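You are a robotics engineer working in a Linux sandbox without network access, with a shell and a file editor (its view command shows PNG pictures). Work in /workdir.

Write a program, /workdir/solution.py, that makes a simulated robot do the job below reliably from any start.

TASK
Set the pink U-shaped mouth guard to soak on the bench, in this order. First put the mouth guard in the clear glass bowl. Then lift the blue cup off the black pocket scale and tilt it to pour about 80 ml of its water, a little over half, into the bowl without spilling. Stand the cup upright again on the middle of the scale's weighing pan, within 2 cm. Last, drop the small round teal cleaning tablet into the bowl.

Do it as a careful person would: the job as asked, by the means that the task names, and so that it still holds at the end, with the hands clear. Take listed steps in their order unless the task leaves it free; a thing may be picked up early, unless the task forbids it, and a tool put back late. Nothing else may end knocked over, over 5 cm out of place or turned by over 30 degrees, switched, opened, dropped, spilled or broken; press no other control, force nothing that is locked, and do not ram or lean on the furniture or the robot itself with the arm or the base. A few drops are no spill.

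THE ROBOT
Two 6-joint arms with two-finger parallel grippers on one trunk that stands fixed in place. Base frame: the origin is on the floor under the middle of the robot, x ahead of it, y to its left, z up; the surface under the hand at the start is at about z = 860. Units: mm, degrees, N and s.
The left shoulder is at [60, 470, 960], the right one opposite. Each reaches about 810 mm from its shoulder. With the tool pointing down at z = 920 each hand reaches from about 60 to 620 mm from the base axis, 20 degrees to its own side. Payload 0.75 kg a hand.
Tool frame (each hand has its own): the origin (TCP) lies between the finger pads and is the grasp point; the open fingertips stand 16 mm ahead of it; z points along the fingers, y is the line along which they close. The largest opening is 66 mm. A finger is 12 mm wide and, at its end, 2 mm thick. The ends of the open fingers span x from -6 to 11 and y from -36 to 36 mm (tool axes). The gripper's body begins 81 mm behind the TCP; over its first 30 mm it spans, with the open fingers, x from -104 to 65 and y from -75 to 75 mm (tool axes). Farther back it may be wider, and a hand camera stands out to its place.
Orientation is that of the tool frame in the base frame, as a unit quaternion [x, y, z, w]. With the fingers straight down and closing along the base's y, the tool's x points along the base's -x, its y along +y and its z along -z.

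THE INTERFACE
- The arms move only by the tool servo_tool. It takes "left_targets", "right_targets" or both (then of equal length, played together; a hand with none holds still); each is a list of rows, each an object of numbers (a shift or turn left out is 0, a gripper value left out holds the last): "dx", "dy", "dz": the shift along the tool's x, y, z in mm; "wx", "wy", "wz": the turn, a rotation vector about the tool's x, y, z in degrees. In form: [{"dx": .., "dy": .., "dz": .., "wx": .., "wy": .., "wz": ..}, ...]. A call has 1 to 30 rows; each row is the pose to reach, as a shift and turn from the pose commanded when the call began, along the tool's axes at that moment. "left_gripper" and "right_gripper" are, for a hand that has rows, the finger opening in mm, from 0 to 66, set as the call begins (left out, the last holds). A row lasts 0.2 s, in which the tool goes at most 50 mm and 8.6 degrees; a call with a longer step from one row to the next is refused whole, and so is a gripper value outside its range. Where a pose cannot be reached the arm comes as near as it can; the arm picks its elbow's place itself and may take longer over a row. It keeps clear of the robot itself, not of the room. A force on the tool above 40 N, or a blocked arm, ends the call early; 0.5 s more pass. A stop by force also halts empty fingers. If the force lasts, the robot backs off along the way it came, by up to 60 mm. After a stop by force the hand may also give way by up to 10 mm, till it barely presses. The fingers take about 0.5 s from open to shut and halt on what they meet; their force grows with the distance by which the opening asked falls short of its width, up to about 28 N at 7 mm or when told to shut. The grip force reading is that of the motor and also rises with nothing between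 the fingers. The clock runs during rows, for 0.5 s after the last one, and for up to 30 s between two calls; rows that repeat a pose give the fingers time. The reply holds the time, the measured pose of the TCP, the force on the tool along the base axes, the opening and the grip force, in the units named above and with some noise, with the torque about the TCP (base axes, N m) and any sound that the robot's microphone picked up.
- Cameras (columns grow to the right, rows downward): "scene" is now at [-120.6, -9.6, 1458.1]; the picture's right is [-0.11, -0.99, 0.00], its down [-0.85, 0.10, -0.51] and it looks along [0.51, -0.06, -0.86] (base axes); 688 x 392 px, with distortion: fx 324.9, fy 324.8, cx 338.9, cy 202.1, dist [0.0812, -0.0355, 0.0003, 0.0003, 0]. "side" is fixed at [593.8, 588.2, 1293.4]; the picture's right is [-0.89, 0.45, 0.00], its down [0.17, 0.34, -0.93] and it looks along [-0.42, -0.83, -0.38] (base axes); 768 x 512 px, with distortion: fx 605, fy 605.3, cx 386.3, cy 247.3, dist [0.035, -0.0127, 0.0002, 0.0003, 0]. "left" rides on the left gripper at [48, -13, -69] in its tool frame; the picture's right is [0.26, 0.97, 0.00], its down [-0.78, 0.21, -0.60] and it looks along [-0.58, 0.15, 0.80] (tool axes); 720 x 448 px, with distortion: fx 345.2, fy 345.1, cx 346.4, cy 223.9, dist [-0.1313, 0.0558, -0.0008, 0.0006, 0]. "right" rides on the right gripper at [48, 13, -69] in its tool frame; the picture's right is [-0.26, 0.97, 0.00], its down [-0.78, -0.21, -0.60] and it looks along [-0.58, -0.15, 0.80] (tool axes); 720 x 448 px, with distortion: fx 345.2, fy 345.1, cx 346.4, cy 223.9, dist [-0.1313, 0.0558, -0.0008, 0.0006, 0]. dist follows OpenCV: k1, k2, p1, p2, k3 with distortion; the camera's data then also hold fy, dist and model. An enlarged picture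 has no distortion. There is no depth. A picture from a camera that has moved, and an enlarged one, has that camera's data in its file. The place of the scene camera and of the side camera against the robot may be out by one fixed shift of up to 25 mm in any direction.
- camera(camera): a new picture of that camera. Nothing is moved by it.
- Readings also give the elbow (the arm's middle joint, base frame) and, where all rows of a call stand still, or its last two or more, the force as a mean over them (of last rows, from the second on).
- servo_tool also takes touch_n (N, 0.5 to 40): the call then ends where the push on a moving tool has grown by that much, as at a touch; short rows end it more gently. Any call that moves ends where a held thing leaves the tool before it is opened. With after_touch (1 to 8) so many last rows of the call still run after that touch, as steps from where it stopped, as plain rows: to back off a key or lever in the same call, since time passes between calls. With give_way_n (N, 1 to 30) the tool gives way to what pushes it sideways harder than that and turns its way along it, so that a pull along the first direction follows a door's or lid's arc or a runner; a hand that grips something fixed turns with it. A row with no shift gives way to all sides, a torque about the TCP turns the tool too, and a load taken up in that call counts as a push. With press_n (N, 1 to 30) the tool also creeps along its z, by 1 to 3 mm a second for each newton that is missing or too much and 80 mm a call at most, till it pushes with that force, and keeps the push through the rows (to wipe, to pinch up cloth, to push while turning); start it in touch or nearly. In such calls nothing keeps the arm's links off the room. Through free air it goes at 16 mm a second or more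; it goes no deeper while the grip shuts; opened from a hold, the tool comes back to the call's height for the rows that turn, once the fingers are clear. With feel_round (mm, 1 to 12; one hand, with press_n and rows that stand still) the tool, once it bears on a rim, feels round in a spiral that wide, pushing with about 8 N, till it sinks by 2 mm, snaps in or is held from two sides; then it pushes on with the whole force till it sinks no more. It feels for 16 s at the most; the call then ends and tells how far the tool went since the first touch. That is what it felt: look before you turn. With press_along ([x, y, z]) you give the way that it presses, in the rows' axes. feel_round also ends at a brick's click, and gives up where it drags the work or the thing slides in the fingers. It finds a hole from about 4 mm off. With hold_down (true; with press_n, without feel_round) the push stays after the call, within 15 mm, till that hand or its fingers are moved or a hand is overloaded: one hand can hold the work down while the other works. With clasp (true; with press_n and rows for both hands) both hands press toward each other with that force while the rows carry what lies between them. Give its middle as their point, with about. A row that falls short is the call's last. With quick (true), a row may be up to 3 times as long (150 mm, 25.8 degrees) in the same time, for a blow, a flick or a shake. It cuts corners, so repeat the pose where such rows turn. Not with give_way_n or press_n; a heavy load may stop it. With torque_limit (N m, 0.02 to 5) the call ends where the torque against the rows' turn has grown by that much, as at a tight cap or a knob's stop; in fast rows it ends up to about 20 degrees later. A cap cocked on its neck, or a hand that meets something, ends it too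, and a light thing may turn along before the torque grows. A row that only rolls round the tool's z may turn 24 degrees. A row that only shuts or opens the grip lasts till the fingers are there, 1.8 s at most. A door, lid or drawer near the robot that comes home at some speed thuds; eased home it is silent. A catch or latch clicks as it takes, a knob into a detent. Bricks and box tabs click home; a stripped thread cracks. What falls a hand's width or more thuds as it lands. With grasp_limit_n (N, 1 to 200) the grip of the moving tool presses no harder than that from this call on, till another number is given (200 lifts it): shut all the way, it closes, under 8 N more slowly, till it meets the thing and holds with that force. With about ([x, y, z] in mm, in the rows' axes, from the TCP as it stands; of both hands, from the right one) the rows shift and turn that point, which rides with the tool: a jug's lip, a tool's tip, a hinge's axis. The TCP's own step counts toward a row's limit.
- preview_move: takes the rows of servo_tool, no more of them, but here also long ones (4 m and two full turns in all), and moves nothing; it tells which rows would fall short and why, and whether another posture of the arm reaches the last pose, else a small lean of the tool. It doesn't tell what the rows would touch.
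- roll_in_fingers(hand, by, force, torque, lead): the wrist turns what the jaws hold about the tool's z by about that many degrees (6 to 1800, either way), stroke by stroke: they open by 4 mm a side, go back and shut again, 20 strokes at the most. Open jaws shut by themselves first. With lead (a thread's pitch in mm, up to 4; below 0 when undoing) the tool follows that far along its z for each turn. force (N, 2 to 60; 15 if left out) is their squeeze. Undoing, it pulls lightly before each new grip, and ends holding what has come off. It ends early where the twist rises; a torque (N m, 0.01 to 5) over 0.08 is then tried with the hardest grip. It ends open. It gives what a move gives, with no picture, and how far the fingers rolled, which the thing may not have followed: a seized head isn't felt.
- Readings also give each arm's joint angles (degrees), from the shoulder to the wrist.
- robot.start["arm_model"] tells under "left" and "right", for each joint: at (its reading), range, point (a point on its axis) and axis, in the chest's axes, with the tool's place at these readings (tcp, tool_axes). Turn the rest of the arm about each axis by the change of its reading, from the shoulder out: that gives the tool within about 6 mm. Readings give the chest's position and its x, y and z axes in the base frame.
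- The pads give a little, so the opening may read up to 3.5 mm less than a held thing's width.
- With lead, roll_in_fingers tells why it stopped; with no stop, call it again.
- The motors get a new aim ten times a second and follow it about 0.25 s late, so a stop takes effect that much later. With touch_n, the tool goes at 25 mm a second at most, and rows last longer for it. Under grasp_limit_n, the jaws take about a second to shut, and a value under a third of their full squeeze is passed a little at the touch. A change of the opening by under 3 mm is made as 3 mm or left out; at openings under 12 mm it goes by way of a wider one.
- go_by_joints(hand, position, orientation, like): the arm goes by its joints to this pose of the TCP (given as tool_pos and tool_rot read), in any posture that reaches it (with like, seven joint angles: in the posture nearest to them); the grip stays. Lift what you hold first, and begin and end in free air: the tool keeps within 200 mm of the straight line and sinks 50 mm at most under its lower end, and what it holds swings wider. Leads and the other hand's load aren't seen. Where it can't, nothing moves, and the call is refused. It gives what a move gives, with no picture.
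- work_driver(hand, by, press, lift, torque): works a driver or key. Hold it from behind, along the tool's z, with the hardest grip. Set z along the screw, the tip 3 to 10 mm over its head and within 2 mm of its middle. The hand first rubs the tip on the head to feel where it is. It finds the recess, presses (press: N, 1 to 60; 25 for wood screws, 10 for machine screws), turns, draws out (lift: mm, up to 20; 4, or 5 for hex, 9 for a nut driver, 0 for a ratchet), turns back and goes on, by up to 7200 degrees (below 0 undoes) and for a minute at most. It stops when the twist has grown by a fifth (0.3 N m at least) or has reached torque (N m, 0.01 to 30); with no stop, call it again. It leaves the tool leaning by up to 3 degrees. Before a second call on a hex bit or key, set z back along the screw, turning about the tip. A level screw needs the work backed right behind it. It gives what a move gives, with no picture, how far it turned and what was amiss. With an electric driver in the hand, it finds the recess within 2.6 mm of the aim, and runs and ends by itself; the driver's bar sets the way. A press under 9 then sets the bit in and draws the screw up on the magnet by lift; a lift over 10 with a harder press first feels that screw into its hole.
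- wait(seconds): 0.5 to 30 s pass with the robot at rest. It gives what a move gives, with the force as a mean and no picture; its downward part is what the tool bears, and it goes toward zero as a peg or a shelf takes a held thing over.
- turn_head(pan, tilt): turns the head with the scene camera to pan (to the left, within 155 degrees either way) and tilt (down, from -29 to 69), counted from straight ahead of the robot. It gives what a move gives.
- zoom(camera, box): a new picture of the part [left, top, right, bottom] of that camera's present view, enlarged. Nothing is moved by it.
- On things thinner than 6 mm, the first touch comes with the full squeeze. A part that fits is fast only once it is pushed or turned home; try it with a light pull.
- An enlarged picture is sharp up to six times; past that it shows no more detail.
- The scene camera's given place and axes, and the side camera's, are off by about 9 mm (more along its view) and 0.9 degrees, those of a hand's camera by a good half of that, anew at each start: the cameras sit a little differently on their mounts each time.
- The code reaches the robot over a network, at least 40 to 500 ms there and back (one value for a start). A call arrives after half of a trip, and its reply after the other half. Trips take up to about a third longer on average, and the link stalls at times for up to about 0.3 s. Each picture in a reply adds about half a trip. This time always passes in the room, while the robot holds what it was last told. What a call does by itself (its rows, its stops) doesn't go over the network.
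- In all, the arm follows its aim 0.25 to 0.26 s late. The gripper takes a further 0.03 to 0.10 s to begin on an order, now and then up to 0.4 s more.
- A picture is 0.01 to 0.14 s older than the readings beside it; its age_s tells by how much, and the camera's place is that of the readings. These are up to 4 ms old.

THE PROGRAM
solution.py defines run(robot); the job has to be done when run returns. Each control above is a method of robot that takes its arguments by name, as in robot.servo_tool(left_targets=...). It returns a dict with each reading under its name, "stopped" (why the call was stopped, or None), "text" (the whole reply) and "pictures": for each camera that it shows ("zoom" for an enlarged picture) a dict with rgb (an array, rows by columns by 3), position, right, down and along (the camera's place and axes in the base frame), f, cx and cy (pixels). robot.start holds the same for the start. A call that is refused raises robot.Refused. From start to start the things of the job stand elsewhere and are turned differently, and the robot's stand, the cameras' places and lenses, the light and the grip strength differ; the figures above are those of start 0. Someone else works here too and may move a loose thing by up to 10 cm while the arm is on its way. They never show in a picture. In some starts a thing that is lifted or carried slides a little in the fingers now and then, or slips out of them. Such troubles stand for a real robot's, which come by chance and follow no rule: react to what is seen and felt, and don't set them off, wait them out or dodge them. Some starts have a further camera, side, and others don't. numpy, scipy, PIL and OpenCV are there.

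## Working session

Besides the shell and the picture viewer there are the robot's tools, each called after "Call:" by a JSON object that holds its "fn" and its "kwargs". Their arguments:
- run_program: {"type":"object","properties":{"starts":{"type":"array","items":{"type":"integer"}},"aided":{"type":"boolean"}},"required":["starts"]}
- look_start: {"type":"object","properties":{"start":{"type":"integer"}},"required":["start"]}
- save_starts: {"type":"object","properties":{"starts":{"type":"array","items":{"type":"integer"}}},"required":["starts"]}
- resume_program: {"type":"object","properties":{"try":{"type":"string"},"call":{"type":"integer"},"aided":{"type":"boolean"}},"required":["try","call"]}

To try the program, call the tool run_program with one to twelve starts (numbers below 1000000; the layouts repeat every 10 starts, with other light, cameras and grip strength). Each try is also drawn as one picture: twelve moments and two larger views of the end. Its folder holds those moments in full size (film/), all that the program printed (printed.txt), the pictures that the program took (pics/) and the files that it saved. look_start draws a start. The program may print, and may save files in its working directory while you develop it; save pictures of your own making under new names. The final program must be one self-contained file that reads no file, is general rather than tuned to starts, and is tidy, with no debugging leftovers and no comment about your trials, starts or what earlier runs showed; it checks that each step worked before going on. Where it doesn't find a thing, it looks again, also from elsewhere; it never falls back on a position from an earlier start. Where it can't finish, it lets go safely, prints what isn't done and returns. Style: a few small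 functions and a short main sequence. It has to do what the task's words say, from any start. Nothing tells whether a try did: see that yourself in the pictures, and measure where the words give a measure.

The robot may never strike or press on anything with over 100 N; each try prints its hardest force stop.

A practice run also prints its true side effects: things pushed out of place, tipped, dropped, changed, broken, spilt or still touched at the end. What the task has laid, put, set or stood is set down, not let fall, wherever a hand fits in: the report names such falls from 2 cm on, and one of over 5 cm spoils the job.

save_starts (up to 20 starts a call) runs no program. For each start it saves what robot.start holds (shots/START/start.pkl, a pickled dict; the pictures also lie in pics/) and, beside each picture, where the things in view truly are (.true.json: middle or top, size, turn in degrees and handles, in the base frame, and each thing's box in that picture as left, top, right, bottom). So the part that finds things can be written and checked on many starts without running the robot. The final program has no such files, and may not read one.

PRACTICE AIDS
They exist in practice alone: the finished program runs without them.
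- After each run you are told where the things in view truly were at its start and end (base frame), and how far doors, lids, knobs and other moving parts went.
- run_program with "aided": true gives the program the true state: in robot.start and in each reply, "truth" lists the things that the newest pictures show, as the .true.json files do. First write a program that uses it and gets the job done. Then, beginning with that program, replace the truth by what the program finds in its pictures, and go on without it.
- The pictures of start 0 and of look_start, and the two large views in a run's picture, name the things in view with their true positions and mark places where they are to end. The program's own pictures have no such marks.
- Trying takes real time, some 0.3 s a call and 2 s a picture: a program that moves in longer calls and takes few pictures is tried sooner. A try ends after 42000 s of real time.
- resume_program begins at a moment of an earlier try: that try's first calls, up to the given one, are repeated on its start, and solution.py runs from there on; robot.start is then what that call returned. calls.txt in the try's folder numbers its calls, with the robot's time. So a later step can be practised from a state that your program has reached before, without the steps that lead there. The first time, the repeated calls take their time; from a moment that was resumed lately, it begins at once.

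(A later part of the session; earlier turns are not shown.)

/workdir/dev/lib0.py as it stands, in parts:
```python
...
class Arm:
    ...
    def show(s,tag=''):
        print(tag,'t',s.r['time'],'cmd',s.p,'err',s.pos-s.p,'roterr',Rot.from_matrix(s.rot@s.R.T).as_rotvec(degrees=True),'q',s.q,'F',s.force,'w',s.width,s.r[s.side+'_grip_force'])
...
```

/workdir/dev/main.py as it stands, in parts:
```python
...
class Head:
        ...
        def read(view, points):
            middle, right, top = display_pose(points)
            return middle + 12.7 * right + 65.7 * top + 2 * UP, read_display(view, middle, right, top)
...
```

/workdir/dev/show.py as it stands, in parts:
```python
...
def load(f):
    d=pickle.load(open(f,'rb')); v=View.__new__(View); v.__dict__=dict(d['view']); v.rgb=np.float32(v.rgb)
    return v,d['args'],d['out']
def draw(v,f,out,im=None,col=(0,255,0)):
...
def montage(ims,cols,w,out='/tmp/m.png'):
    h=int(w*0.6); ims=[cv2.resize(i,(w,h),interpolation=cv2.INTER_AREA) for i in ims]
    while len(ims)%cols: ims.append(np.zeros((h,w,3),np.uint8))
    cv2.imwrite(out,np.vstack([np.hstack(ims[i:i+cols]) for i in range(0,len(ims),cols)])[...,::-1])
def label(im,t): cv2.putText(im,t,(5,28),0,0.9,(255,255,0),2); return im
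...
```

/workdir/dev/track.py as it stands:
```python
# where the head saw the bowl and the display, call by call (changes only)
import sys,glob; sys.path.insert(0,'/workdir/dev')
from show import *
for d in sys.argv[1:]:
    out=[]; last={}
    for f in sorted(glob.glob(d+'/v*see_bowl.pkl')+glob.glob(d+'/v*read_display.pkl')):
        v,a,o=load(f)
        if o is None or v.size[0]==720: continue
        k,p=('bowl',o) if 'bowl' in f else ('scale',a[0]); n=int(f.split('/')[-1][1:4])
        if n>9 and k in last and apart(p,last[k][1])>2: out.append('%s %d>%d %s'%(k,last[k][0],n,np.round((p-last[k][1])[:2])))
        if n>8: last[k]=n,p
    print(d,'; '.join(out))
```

```bash
cd /workdir/runs; ls | tail -14; ls 032_start203 032_start203/film | head -80; python3 ../dev/track.py 032_start202 032_start203 032_start208; awk -F'[# ]' '/^#|^  #/' 032_start203/log.txt | sed -n '/#7[0-9] /,/#11[0-9] /p' | cut -c1-190
```

```text
028_start106
029_start106
030_start105
031_start1
032_start200
032_start201
032_start202
032_start203
032_start204
032_start205
032_start206
032_start207
032_start208
032_start209
032_start203:
calls.txt
film
film.png
log.txt
pics
printed.txt
solution.py
state.pkl
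v005_find_patches.pkl
v006_find_patches.pkl
v006_read_display.pkl
v008_see_cup.pkl
v009_see_bowl.pkl
v010_see_bowl.pkl
v013_find_patches.pkl
v014_find_patches.pkl
v016_find_patches.pkl
v018_find_patches.pkl
v020_find_patches.pkl
v022_find_patches.pkl
v024_find_patches.pkl
v031_see_bowl.pkl
v033_see_bowl.pkl
v035_see_bowl.pkl
v047_see_bowl.pkl
v048_see_bowl.pkl
v051_find_patches.pkl
v052_find_patches.pkl
v052_read_display.pkl
v054_see_cup.pkl
v055_see_bowl.pkl
v056_see_bowl.pkl
v059_see_cup.pkl
v062_see_cup.pkl
v064_see_cup.pkl
v066_see_cup.pkl
v068_see_cup.pkl
v070_see_cup.pkl
v078_see_cup.pkl
v080_see_bowl.pkl
v081_see_cup.pkl
v083_see_bowl.pkl
v085_see_cup.pkl
v086_see_cup.pkl
v088_see_bowl.pkl
v093_find_patches.pkl
v094_find_patches.pkl
v094_read_display.pkl
v095_see_cup.pkl
v106_find_patches.pkl
v107_find_patches.pkl
v107_read_display.pkl
v109_see_cup.pkl
v110_see_bowl.pkl
v111_see_bowl.pkl
v114_find_patches.pkl
v115_find_patches.pkl
v117_find_patches.pkl
v119_find_patches.pkl
v121_find_patches.pkl
v123_find_patches.pkl
v125_find_patches.pkl
v132_see_bowl.pkl
v134_see_bowl.pkl
v136_see_bowl.pkl
v148_see_bowl.pkl
v149_see_bowl.pkl

032_start203/film:
00_0s.png
01_12s.png
02_30s.png
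03_42s.png
04_59s.png
05_82s.png
06_99s.png
07_120s.png
08_143s.png
09_160s.png
032_start202 bowl 83>110 [12. -2.]
032_start203 bowl 80>110 [29.  8.]
032_start208 scale 94>106 [-25.  32.]
  #70 fit see_cup [369.  102.6 877.2] axis [-0.4  0.2 57.3] q 0.57
#71 l __init__ pos [363.6 116.2 899.3] att [35.1  0.7] lag [ 0.2 -3.4  2.2] w 66.1 F [-9. 10.  4.]
#72 l __init__ pos [368.6 102.3 897.3] att [35.1  0.7] lag [ 0.4 -3.   2.1] w 66.1 F [-10.  10.   2.]
#74 l grip (0, 10) pos [369.5 101.9 897.7] w 59.1 sq 9.4
#76 l lift pos [ 371.   100.1 1009.6] att [35.1  0.7] lag [-2.  -0.8 24.8] w 64.4 F [  0.  -2. -12.]
  #78 fit see_cup [366.7 107.6 967.6] axis [ 1.2 -0.5 57.3] q 0.41
#79 l follow pos [341.3  86.5 993.9] att [35.  0.] lag [-3.8  0.3 14.5] w 64.8 F [12. -9. -1.]
  #80 fit see_bowl [334.6 -56.1 859.8] axis [ 0.1 -0.  57.3] q 1.00
  #81 fit see_cup [338.   91.9 942.2] axis [ 0.9  0.7 57.3] q 0.40
#82 l pour pos [ 292.3  -97.  1012.5] att [35.  0.] lag [-3.7 -3.7 10.1] w 63.7 F [-11.  17.  -4.]
  #83 fit see_bowl [318.5  -8.3 859.7] axis [ 0.   0.  57.3] q 0.32
#84 l pour pos [ 291.7 -100.5  969.4] att [ 35.  -45.3] lag [-3.1 -0.2  3.2] w 63.7 F [ 2. -2.  4.]
  #85 fit see_cup [ 252.  -107.7  915.8] axis [31.3 10.9 46.8] q 0.56
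  #86 fit see_cup [ 238.  -105.   914.4] axis [28.8 11.8 48.1] q 0.73
#87 l pour pos [302.4 -93.3 955.6] att [ 35.  -45.3] lag [-0.8  1.3  2.5] w 63.3 F [ 2. -3.  5.]
  #88 fit see_bowl [291.4  55.3 859.7] axis [ 0.   0.  57.3] q 0.23
#89 l pour pos [302.2 -92.7 953.4] att [ 35.  -45.3] lag [-0.6  0.7  4.7] w 63.0 F [-2.  0.  2.]
#90 l stand pos [301.3 -91.8 957.1] att [35.  0.] lag [ 0.3 -0.2 30.5] w 62.3 F [ 1. -6. -7.]
#91 l stand pos [303.6 -92.  976.8] att [35.  0.] lag [-2.  -0.  35.8] w 62.3 F [ -1.   0. -11.]
#92 l stand pos [373.1 101.3 996.9] att [35.  0.] lag [-3.4  2.1 15.7] w 62.3 F [ 12. -13.  -4.]
  #93 patch scale' [288.8 123.6] [22.7 53.4] [ 698.5 -251.1] [23.2 48.6]
  #94 patch scale' [288.4 123.2] [21.5 51.9]
  #95 fit see_cup [370.2 105.8 929.9] axis [-0.9  4.  57.2] q 0.56
#96 l stand pos [372.5  97.8 970.8] att [40.7 -0.1] lag [ 1.2 -3.5  5.3] w 62.3 F [-10.  11.  -2.]
#97 l stand pos [376.2  93.  959.2] att [40.7 -0.1] lag [-1.4 -2.2  2.2] w 62.3 F [-2.  4.  3.]
#98 l stand pos [375.4  92.3 949.7] att [40.7 -0.1] lag [-3.1 -0.1 -0.4] w 62.3 F [ 4. -1.  5.]
#99 l stand pos [373.8  93.  945.3] att [40.7 -0.1] lag [-3.3  1.2 -3.6] w 62.3 F [ 2. -0.  7.]
#101 l grip (66,) pos [373.5  93.1 944.8] w 66.1 sq 0.0
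#102 l stand pos [356.  139.8 945.8] att [40.7 -0.1] lag [-2.7  1.3 11.9] w 66.1 F [ 12. -11.  -4.]
#103 l clear pos [335.5 190.  970. ] att [40.7 -0.1] lag [-2.7  2.2  7.7] w 66.1 F [ 12. -10.  -4.]
#104 l clear pos [ 324.   215.9 1046.4] att [40.7 -0.1] lag [-1.   1.4 13.6] w 66.1 F [ 0. -2. -9.]
#105 l park pos [ 299.4  468.7 1148.7] att [90.  0.] lag [0.5 1.4 1.3] w 66.1 F [-11.  -0. -13.]
  #106 patch scale' [288.7 123.8] [22.7 53.4] [ 698.4 -249.8] [23.2 50. ]
  #107 patch scale' [288.3 123.4] [21.1 51.7]
  #109 fit see_cup [354.5 107.4 879.9] axis [-0.4 -0.9 57.3] q 0.97
  #110 fit see_bowl [363.7 -47.7 859.9] axis [ 0.1 -0.  57.3] q 0.97
```

```bash
cd /workdir/runs; for s in 202 208; do echo == $s; awk -F'[# ]' '/^#|^  #/' 032_start$s/log.txt | sed -n '/l grip (0, 10)/,/l park/p' | cut -c1-150; done; for s in 200 201 204 205 206 207 209; do echo == $s;  grep -E "l grip \(0, 10|l lift|l follow|l pour|l stand" 032_start$s/log.txt | sed -E 's/.* w ([0-9.]+).*/\1/' | tr '\n' ' '; echo; done
```

```text
== 202
#74 l grip (0, 10) pos [383.8 150.3 907.5] w 59.2 sq 8.8
#76 l lift pos [ 384.8  151.  1023.6] att [32.9  2.3] lag [ 0.9 -1.4 20.2] w 59.2 F [  2.  -1. -11.]
  #78 fit see_cup [ 384.5  151.3 1003.8] axis [-1.1  0.8 57.3] q 0.39
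#79 l follow pos [ 388.1    1.5 1016.1] att [35.  0.] lag [ 1.3 -5.7  3.1] w 59.2 F [-12.  13.  -4.]
  #80 fit see_bowl [ 407.9 -147.1  860.1] axis [ 0.   0.  57.3] q 0.89
  #81 fit see_cup [387.1   0.3 995.6] axis [ 0.3  2.5 57.2] q 0.44
#82 l pour pos [ 314.3 -199.8 1019.1] att [33.2  0. ] lag [-2.4 -2.5  6.1] w 59.2 F [-15.  29.  -7.]
  #83 fit see_bowl [ 407.3 -146.8  860.1] axis [-0.   0.  57.3] q 0.62
#84 l pour pos [ 313.6 -201.1  975.4] att [ 35.  -45.7] lag [-1.7 -1.2 -0.2] w 59.2 F [1. 1. 3.]
  #85 fit see_cup [ 301.3 -205.1  959.6] axis [32.7 10.4 45.9] q 0.38
  #86 fit see_cup [ 311.7 -214.5  961.9] axis [32.5 12.2 45.6] q 0.78
#87 l pour pos [ 305.6 -191.4  921.7] att [ 35.  -45.7] lag [ 2.4  2.4 17. ] w 59.2 F [ 12. -25.  -0.]
  #88 fit see_bowl [ 343.  -185.5  860.1] axis [-0.   0.  57.3] q 0.20
#89 l pour pos [ 305.7 -188.3  915.5] att [ 35.  -45.7] lag [ 2.3 -0.7 23.2] w 59.0 F [-3.  3. -4.]
#90 l stand pos [ 308.  -189.4  958.7] att [35.  0.] lag [-0.   0.4 39.4] w 59.0 F [ 1. -3. -9.]
#91 l stand pos [ 308.6 -191.6  986. ] att [35.  0.] lag [-0.6  2.6 37.1] w 59.0 F [-2.  0. -9.]
#92 l stand pos [ 384.   148.1 1011. ] att [35.  0.] lag [-1.1  1.9 12.1] w 59.0 F [ 12. -10.  -2.]
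  #93 patch scale' [323.5 170.1] [22.8 53.4] [ 747.7 -209.4] [24.8 49.6]
  #94 patch scale' [323.3 169.3] [21.7 51.5]
  #95 fit see_cup [382.8 148.  990.6] axis [ 0.7  0.9 57.3] q 0.36
#96 l stand pos [384.4 149.2 944.2] att [33.8  1.9] lag [-1.3  1.1 -3.6] w 59.0 F [ 2. -1.  5.]
#97 l stand pos [381.8 150.7 919.8] att [33.8  1.9] lag [ 0.1  0.6 -2.8] w 59.0 F [ 1. -1.  5.]
#98 l stand pos [382.3 150.3 911.3] att [33.8  1.9] lag [ 0.9  0.6 -2.5] w 59.0 F [ 1. -1.  5.]
#99 l stand pos [382.7 149.2 907.5] att [33.8  1.9] lag [ 1.3  1.6 -3.3] w 59.0 F [-1. -2.  7.]
#101 l grip (66,) pos [383.8 150.  906.8] w 65.9 sq 0.2
#102 l stand pos [361.3 193.8 912.2] att [33.8  1.9] lag [1.4 2.2 8. ] w 65.9 F [11. -7. -6.]
#103 l clear pos [336.  242.8 934. ] att [33.8  1.9] lag [1.3 2.  6.2] w 65.9 F [11. -8. -5.]
#104 l clear pos [ 318.   269.6 1051.8] att [33.8  1.9] lag [ 2.8 -1.   8.2] w 65.9 F [ 1. -4. -9.]
#105 l park pos [ 297.9  471.8 1144.5] att [90.  0.] lag [ 2.1 -1.8  5.5] w 65.9 F [ -9.  -1. -12.]
== 208
#74 l grip (0, 10) pos [450.6 147.7 901.2] w 58.7 sq 10.2
#76 l lift pos [ 453.4  148.3 1012.3] att [34.6 -0.9] lag [-0.3 -1.6 26.4] w 58.7 F [  1.  -1. -12.]
  #78 fit see_cup [453.2 146.2 993.4] axis [ 1.1  1.9 57.3] q 0.47
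#79 l follow pos [410.6 123.4 993.8] att [35.  0.] lag [-2.6  0.2 18.6] w 58.7 F [15. -9. -3.]
  #80 fit see_bowl [408.8 -39.7 859.8] axis [ 0.1  0.  57.3] q 0.89
  #81 fit see_cup [410.6 121.3 974.8] axis [ 0.1  1.7 57.3] q 0.45
#82 l pour pos [ 335.9  -82.8 1016. ] att [35.  0.] lag [ 0.5 -3.   5.8] w 58.7 F [-10.  17.  -4.]
  #83 fit see_bowl [368.6 -18.  859.8] axis [ 0.   0.  57.3] q 0.24
#84 l pour pos [334.9 -85.1 970.8] att [ 35.  -49.5] lag [ 1.5 -0.7  1. ] w 58.7 F [ 3. -2.  4.]
  #85 fit see_cup [324.4 -91.7 956.1] axis [32.6 15.2 44.6] q 0.45
  #86 fit see_cup [309.  -95.  944.7] axis [32.6  9.4 46.2] q 0.80
#87 l pour pos [338.8 -90.  948.8] att [ 35.  -49.5] lag [ 4.9 -2.5  6.7] w 58.7 F [-11.  14.   1.]
  #88 fit see_bowl [359.9 -82.8 859.8] axis [-0.  -0.  57.3] q 0.20
#89 l pour pos [341.7 -91.8 949.9] att [ 35.  -49.5] lag [ 2.  -0.7  5.6] w 58.4 F [-5.  6.  0.]
#90 l stand pos [341.5 -90.7 957.1] att [35.  0.] lag [ 2.2 -1.8 34.4] w 58.4 F [ 3. -5. -8.]
#91 l stand pos [343.4 -92.  982.5] att [35.  0.] lag [ 0.3 -0.5 34. ] w 58.4 F [  0.  -0. -10.]
#92 l stand pos [449.5 143.6 997.2] att [35.  0.] lag [ 0.1  3.9 19.3] w 58.4 F [ 15. -10.  -2.]
  #93 patch scale' [373.7 153.8] [25.4 54.5] [ 753.1 -264.5] [28.  48.3]
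  #94 patch scale' [373.2 153.3] [22.  51.9]
  #95 fit see_cup [453.  136.7 977.4] axis [-3.2  8.5 56.6] q 0.39
#96 l stand pos [447.3 151.2 933.9] att [45. -1.] lag [0.2 0.5 0.3] w 58.4 F [-0.  2.  3.]
#97 l stand pos [447.2 150.4 915.8] att [45. -1.] lag [ 0.5  1.8 -1.3] w 58.4 F [3. 0. 6.]
#98 l stand pos [447.1 149.6 907.7] att [45. -1.] lag [ 0.9  3.9 -3.8] w 58.4 F [ 1. -1.  7.]
#99 l stand pos [448.9 150.  906.4] att [45. -1.] lag [ -0.5   5.6 -10. ] w 58.4 F [ 2. -1. 11.]
#101 l grip (66,) pos [448.6 150.9 902.6] w 66.0 sq 0.0
#102 l stand pos [423.3 195.3 902.7] att [45. -1.] lag [-0.2  3.4  9.7] w 66.0 F [11. -9. -4.]
#103 l clear pos [ 406.4  219.3 1041.3] att [45. -1.] lag [ 0.6  1.2 18.7] w 66.0 F [ 1. -3. -8.]
#104 l park pos [ 301.7  470.4 1145.4] att [90.  0.] lag [-1.7 -0.4  4.6] w 66.0 F [-10.  -1. -11.]
== 200
58.7 58.7 58.7 58.7 58.7 58.7 58.6 58.6 58.6 58.6 58.6 58.6 58.6 58.6 66.0 
== 201
59.0 59.0 59.0 59.0 59.0 59.0 58.7 58.7 58.7 58.7 58.7 58.7 58.7 58.7 65.9 
== 204
59.5 59.5 58.8 58.8 58.8 58.8 58.8 58.8 57.1 56.1 56.1 56.1 56.1 56.1 66.0 
== 205
59.9 59.7 59.7 59.7 59.5 59.5 59.3 59.3 59.3 59.3 59.3 59.3 59.3 59.3 65.9 
== 206
58.9 58.9 58.9 58.9 58.9 58.9 58.7 58.7 58.7 58.7 58.7 58.7 58.7 58.7 65.7 
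== 207
59.9 59.9 59.9 59.9 59.9 59.9 59.8 59.8 59.8 59.8 59.8 59.8 59.8 59.8 66.1 
== 209
58.9 58.9 58.9 58.9 58.9 58.9 58.9 58.9 58.9 58.9 58.9 58.9 58.9 58.9 66.0 
```

```bash
cd /workdir/runs; cat ../dev/show.py; python3 ../dev/show.py 3 620 032_start203/v070_see_cup.pkl 032_start203/v078_see_cup.pkl 032_start203/v081_see_cup.pkl 032_start203/v085_see_cup.pkl 032_start203/v086_see_cup.pkl 032_start203/v088_see_bowl.pkl
```

```text
# show.py cols width pkl... : recorded views with their fits
import sys,pickle; sys.path.insert(0,'/workdir/dev')
exec(open('/workdir/dev/main.py').read().replace('@@FIGURES@@',open('/workdir/dev/figures.txt').read()))
np.set_printoptions(precision=1,suppress=True,linewidth=200)
def load(f):
    d=pickle.load(open(f,'rb')); v=View.__new__(View); v.__dict__=dict(d['view']); v.rgb=np.float32(v.rgb)
    return v,d['args'],d['out']
def draw(v,f,out,im=None,col=(0,255,0)):
    im=np.uint8(v.rgb).copy() if im is None else im
    if out is None: return im
    P=None
    if 'see_cup' in f: P=CUP@out[0].T+out[1]
    if 'see_bowl' in f: P=BOWL+out
    if 'find_patches' in f: P=np.array(out[0])[::7] if out else None
    if P is not None:
        for p in v.pixels(P): cv2.circle(im,(int(p[0]),int(p[1])),2 if 'see' in f else 1,col,-1)
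    return im
def montage(ims,cols,w,out='/tmp/m.png'):
    h=int(w*0.6); ims=[cv2.resize(i,(w,h),interpolation=cv2.INTER_AREA) for i in ims]
    while len(ims)%cols: ims.append(np.zeros((h,w,3),np.uint8))
    cv2.imwrite(out,np.vstack([np.hstack(ims[i:i+cols]) for i in range(0,len(ims),cols)])[...,::-1])
def label(im,t): cv2.putText(im,t,(5,28),0,0.9,(255,255,0),2); return im
if __name__=='__main__':
    ims=[]
    for f in sys.argv[3:]:
        v,a,o=load(f); ims.append(label(draw(v,f,o),f.split('/')[-2][:3]+f.split('/')[-1][:4]))
    montage(ims,int(sys.argv[1]),int(sys.argv[2]))
```

View /tmp/m.png

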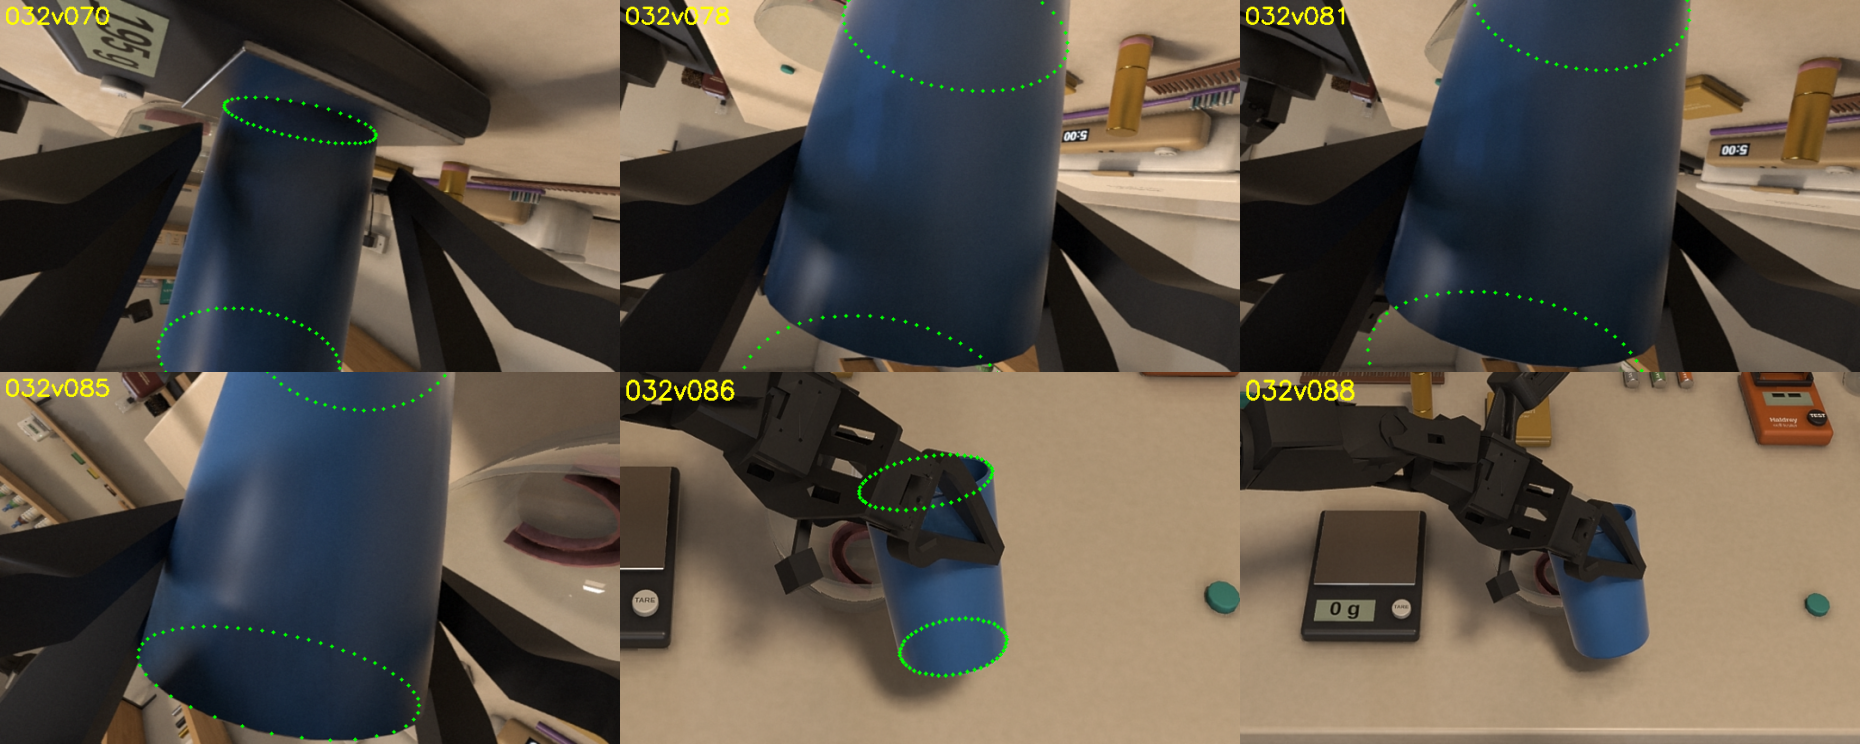

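```bash
cd /workdir/runs; cp /tmp/m.png /tmp/m0.png; python3 - <<'P'
import sys; sys.argv=['x']
exec(open('/workdir/dev/show.py').read().split("if __name__")[0])
fs=['032_start208/v081_see_cup.pkl','032_start208/v085_see_cup.pkl','032_start208/v095_see_cup.pkl','032_start208/v094_find_patches.pkl','032_start208/v106_find_patches.pkl','032_start208/v109_see_cup.pkl']
ims=[]
for f in fs:
    v,a,o=load(f); ims.append(label(draw(v,f,o),f.split('/')[-1][:4]))
montage(ims,3,620,'/tmp/m1.png')
P
ls 032_start208/film; sed -n '96,106p' 032_start208/calls.txt | cut -c1-100
```

```text
00_0s.png
01_16s.png
02_35s.png
03_49s.png
04_68s.png
05_89s.png
06_107s.png
07_130s.png
08_154s.png
09_172s.png
10_202s.png
11_235s.png
96 152.2 s servo_tool
97 154.2 s servo_tool
98 155.7 s servo_tool
99 157.0 s servo_tool
100 158.3 s servo_tool
101 160.1 s wait
102 163.2 s servo_tool
103 165.5 s servo_tool
104 169.1 s servo_tool
105 169.5 s zoom
106 170.2 s zoomTraceback (most recent call last):
  File "<stdin>", line 6, in <module>
  File "<string>", line 6, in load
FileNotFoundError: [Errno 2] No such file or directory: '032_start208/v109_see_cup.pkl'
```

View /tmp/m1.png

```text
The path /tmp/m1.png does not exist. Please provide a valid path.
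```

```bash
cd /workdir/runs; ls 032_start208/v09* 032_start208/v10*; python3 ../dev/show.py 3 620 032_start208/v081_see_cup.pkl 032_start208/v085_see_cup.pkl 032_start208/v095_see_cup.pkl 032_start208/v094_find_patches.pkl 032_start208/v106_find_patches.pkl 032_start208/v108_see_cup.pkl; for s in 204 206; do echo == $s; awk -F'[# ]' '/^#|^  #/' 032_start$s/log.txt | sed -n '/l grip (0, 10)/,/l park/p' | grep -v -E "patch|see_bowl" | cut -c1-130; done
```

```text
032_start208/v093_find_patches.pkl
032_start208/v094_find_patches.pkl
032_start208/v094_read_display.pkl
032_start208/v095_see_cup.pkl
032_start208/v105_find_patches.pkl
032_start208/v106_find_patches.pkl
032_start208/v106_read_display.pkl
032_start208/v108_see_cup.pkl
032_start208/v109_see_bowl.pkl
== 204
#76 l grip (0, 10) pos [425.6 282.7 906. ] w 59.5 sq 9.1
#78 l lift pos [ 429.1  282.4 1025.5] att [33.5 -0.4] lag [-0.4  1.5 16.4] w 59.5 F [  0.  -2. -11.]
  #80 fit see_cup [ 429.   282.6 1004.5] axis [ 0.   2.4 57.2] q 0.44
#81 l follow pos [ 452.5  235.  1011.7] att [35.  0.] lag [ 0.9 -1.1  4.9] w 58.8 F [-12.   5.  -5.]
  #83 fit see_cup [451.9 235.9 990.1] axis [-0.1  2.2 57.3] q 0.41
#84 l pour pos [ 397.4   14.4 1021. ] att [35.  0.] lag [-1.5 -2.2  4.6] w 58.8 F [-12.  11.  -4.]
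#86 l pour pos [398.2  10.9 976.7] att [ 35.  -47.1] lag [-2.3  1.3 -1.1] w 58.8 F [ 1. -3.  3.]
  #87 fit see_cup [386.2   5.  959.6] axis [29.6 19.9 44.9] q 0.44
  #88 fit see_cup [407.8  32.7 954.3] axis [27.3 18.6 46.8] q 0.73
#89 l pour pos [389.   20.9 947.5] att [ 35.  -47.1] lag [ 1.1  2.3 -1. ] w 58.8 F [ 2. -2.  3.]
#91 l pour pos [389.5  22.  945.2] att [ 35.  -47.1] lag [0.6 1.2 1.3] w 58.8 F [-3.  4.  3.]
#92 l stand pos [389.5  22.  970.3] att [35.  0.] lag [ 0.6  1.2 25.3] w 58.8 F [ -2.  -1. -10.]
#93 l stand pos [390.4  22.7 995.4] att [35.  0.] lag [-0.3  0.5 25.2] w 57.1 F [ -2.  -1. -10.]
#94 l stand pos [ 427.8  277.8 1011.2] att [35.  0.] lag [-2.3  2.9  9.4] w 56.1 F [12. -4. -3.]
  #97 fit see_cup [418.3 288.2 986.8] axis [ 1.5  0.2 57.3] q 0.33
#98 l stand pos [436.5 270.5 944.9] att [33.1 -0.5] lag [-2.2  0.5 -2.2] w 56.1 F [ 2. -1.  5.]
#99 l stand pos [434.6 270.6 922.7] att [33.1 -0.5] lag [-2.5  0.9 -2.3] w 56.1 F [ 4. -0.  5.]
#100 l stand pos [434.5 270.1 914.7] att [33.1 -0.5] lag [-2.7  1.8 -3.3] w 56.1 F [ 3. -2.  6.]
#101 l stand pos [434.2 269.4 909.7] att [33.1 -0.5] lag [-2.6  3.4 -4.4] w 56.1 F [ 1. -2.  7.]
#103 l grip (66,) pos [434.5 269.4 909.8] w 66.0 sq 0.0
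#104 l stand pos [398.7 306.3 915.5] att [33.1 -0.5] lag [-0.9  3.2  5.8] w 66.0 F [12. -4. -6.]
#105 l clear pos [361.6 345.6 937.9] att [33.1 -0.5] lag [-2.2  3.4  3.4] w 66.0 F [13. -4. -3.]
#106 l clear pos [ 338.8  363.5 1051.7] att [33.1 -0.5] lag [0.6 2.3 8.3] w 66.0 F [ 2. -3. -9.]
#107 l park pos [ 300.5  468.3 1146.6] att [90.  0.] lag [-0.6  1.6  3.5] w 66.0 F [ -9.  -1. -12.]
== 206
#74 l grip (0, 10) pos [442.1  76.4 902. ] w 58.9 sq 9.9
#76 l lift pos [ 446.6   76.5 1010.1] att [33.8 -2.5] lag [ 3.6  0.2 32.2] w 58.9 F [ -1.  -0. -12.]
  #78 fit see_cup [444.9  75.5 989.4] axis [ 1.4  6.5 56.9] q 0.41
#79 l follow pos [ 364.     9.1 1009.3] att [35.  0.] lag [ 3.1 -0.2  4.2] w 58.9 F [ 3. -3.  4.]
  #81 fit see_cup [363.4   7.6 987.8] axis [-0.6  7.1 56.9] q 0.44
#82 l pour pos [ 293.2 -196.5 1016.5] att [35.  0.] lag [ 4.2 -2.6  7.6] w 58.9 F [-16.  31.  -8.]
#84 l pour pos [ 293.  -199.3  973.6] att [ 35.  -51.8] lag [4.4 0.2 0.5] w 58.9 F [ 3. -2.  4.]
  #85 fit see_cup [ 279.1 -204.1  957.9] axis [34.1 15.7 43.3] q 0.44
  #86 fit see_cup [ 295.4 -192.7  965.5] axis [31.7 16.6 44.8] q 0.74
#87 l pour pos [ 295.7 -187.6  927.7] att [ 35.  -51.8] lag [7.1 0.9 9.8] w 58.9 F [  8. -12.   2.]
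#89 l pour pos [ 296.1 -187.8  927.8] att [ 35.  -51.8] lag [6.7 1.1 9.7] w 58.7 F [ 2. -4. -1.]
#90 l stand pos [ 298.2 -185.7  952. ] att [35.  0.] lag [ 4.6 -1.  40.2] w 58.7 F [ -3.   4. -12.]
#91 l stand pos [ 298.1 -187.2  975.4] att [35.  0.] lag [ 4.7  0.5 41.8] w 58.7 F [ -2.   2. -12.]
#92 l stand pos [440.1  72.5 996.9] att [35.  0.] lag [ 2.4  4.1 20.3] w 58.7 F [ 16. -12.  -3.]
  #95 fit see_cup [439.2  71.6 975.4] axis [-0.5  5.7 57. ] q 0.43
#96 l stand pos [441.6  73.6 935.5] att [40.7 -3.1] lag [2.8 2.7 0.2] w 58.7 F [ 3. -0.  5.]
#97 l stand pos [441.3  76.2 916. ] att [40.7 -3.1] lag [ 5.8  2.8 -0.2] w 58.7 F [ 4. -2.  4.]
#98 l stand pos [445.2  77.  904.3] att [40.7 -3.1] lag [5.  2.1 2.2] w 58.7 F [-0.  1.  5.]
#99 l stand pos [445.3  76.3 903.5] att [40.7 -3.1] lag [4.1 2.1 0.4] w 58.7 F [ 0. -1.  4.]
#101 l grip (66,) pos [445.5  75.7 903.4] w 65.7 sq 0.1
#102 l stand pos [423.3 121.  902.5] att [40.7 -3.1] lag [ 5.6  3.  17.4] w 65.7 F [ 13. -11.  -6.]
#103 l clear pos [401.  169.8 926.6] att [40.7 -3.1] lag [ 3.6  3.6 13.3] w 65.7 F [ 13. -10.  -6.]
#104 l clear pos [ 384.4  196.5 1039.7] att [40.7 -3.1] lag [ 2.2 -0.4 20.3] w 65.7 F [ -0.  -2. -10.]
#105 l park pos [ 296.6  470.2 1142.7] att [90.  0.] lag [ 3.3 -0.2  7.5] w 65.7 F [-11.  -1. -13.]
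```

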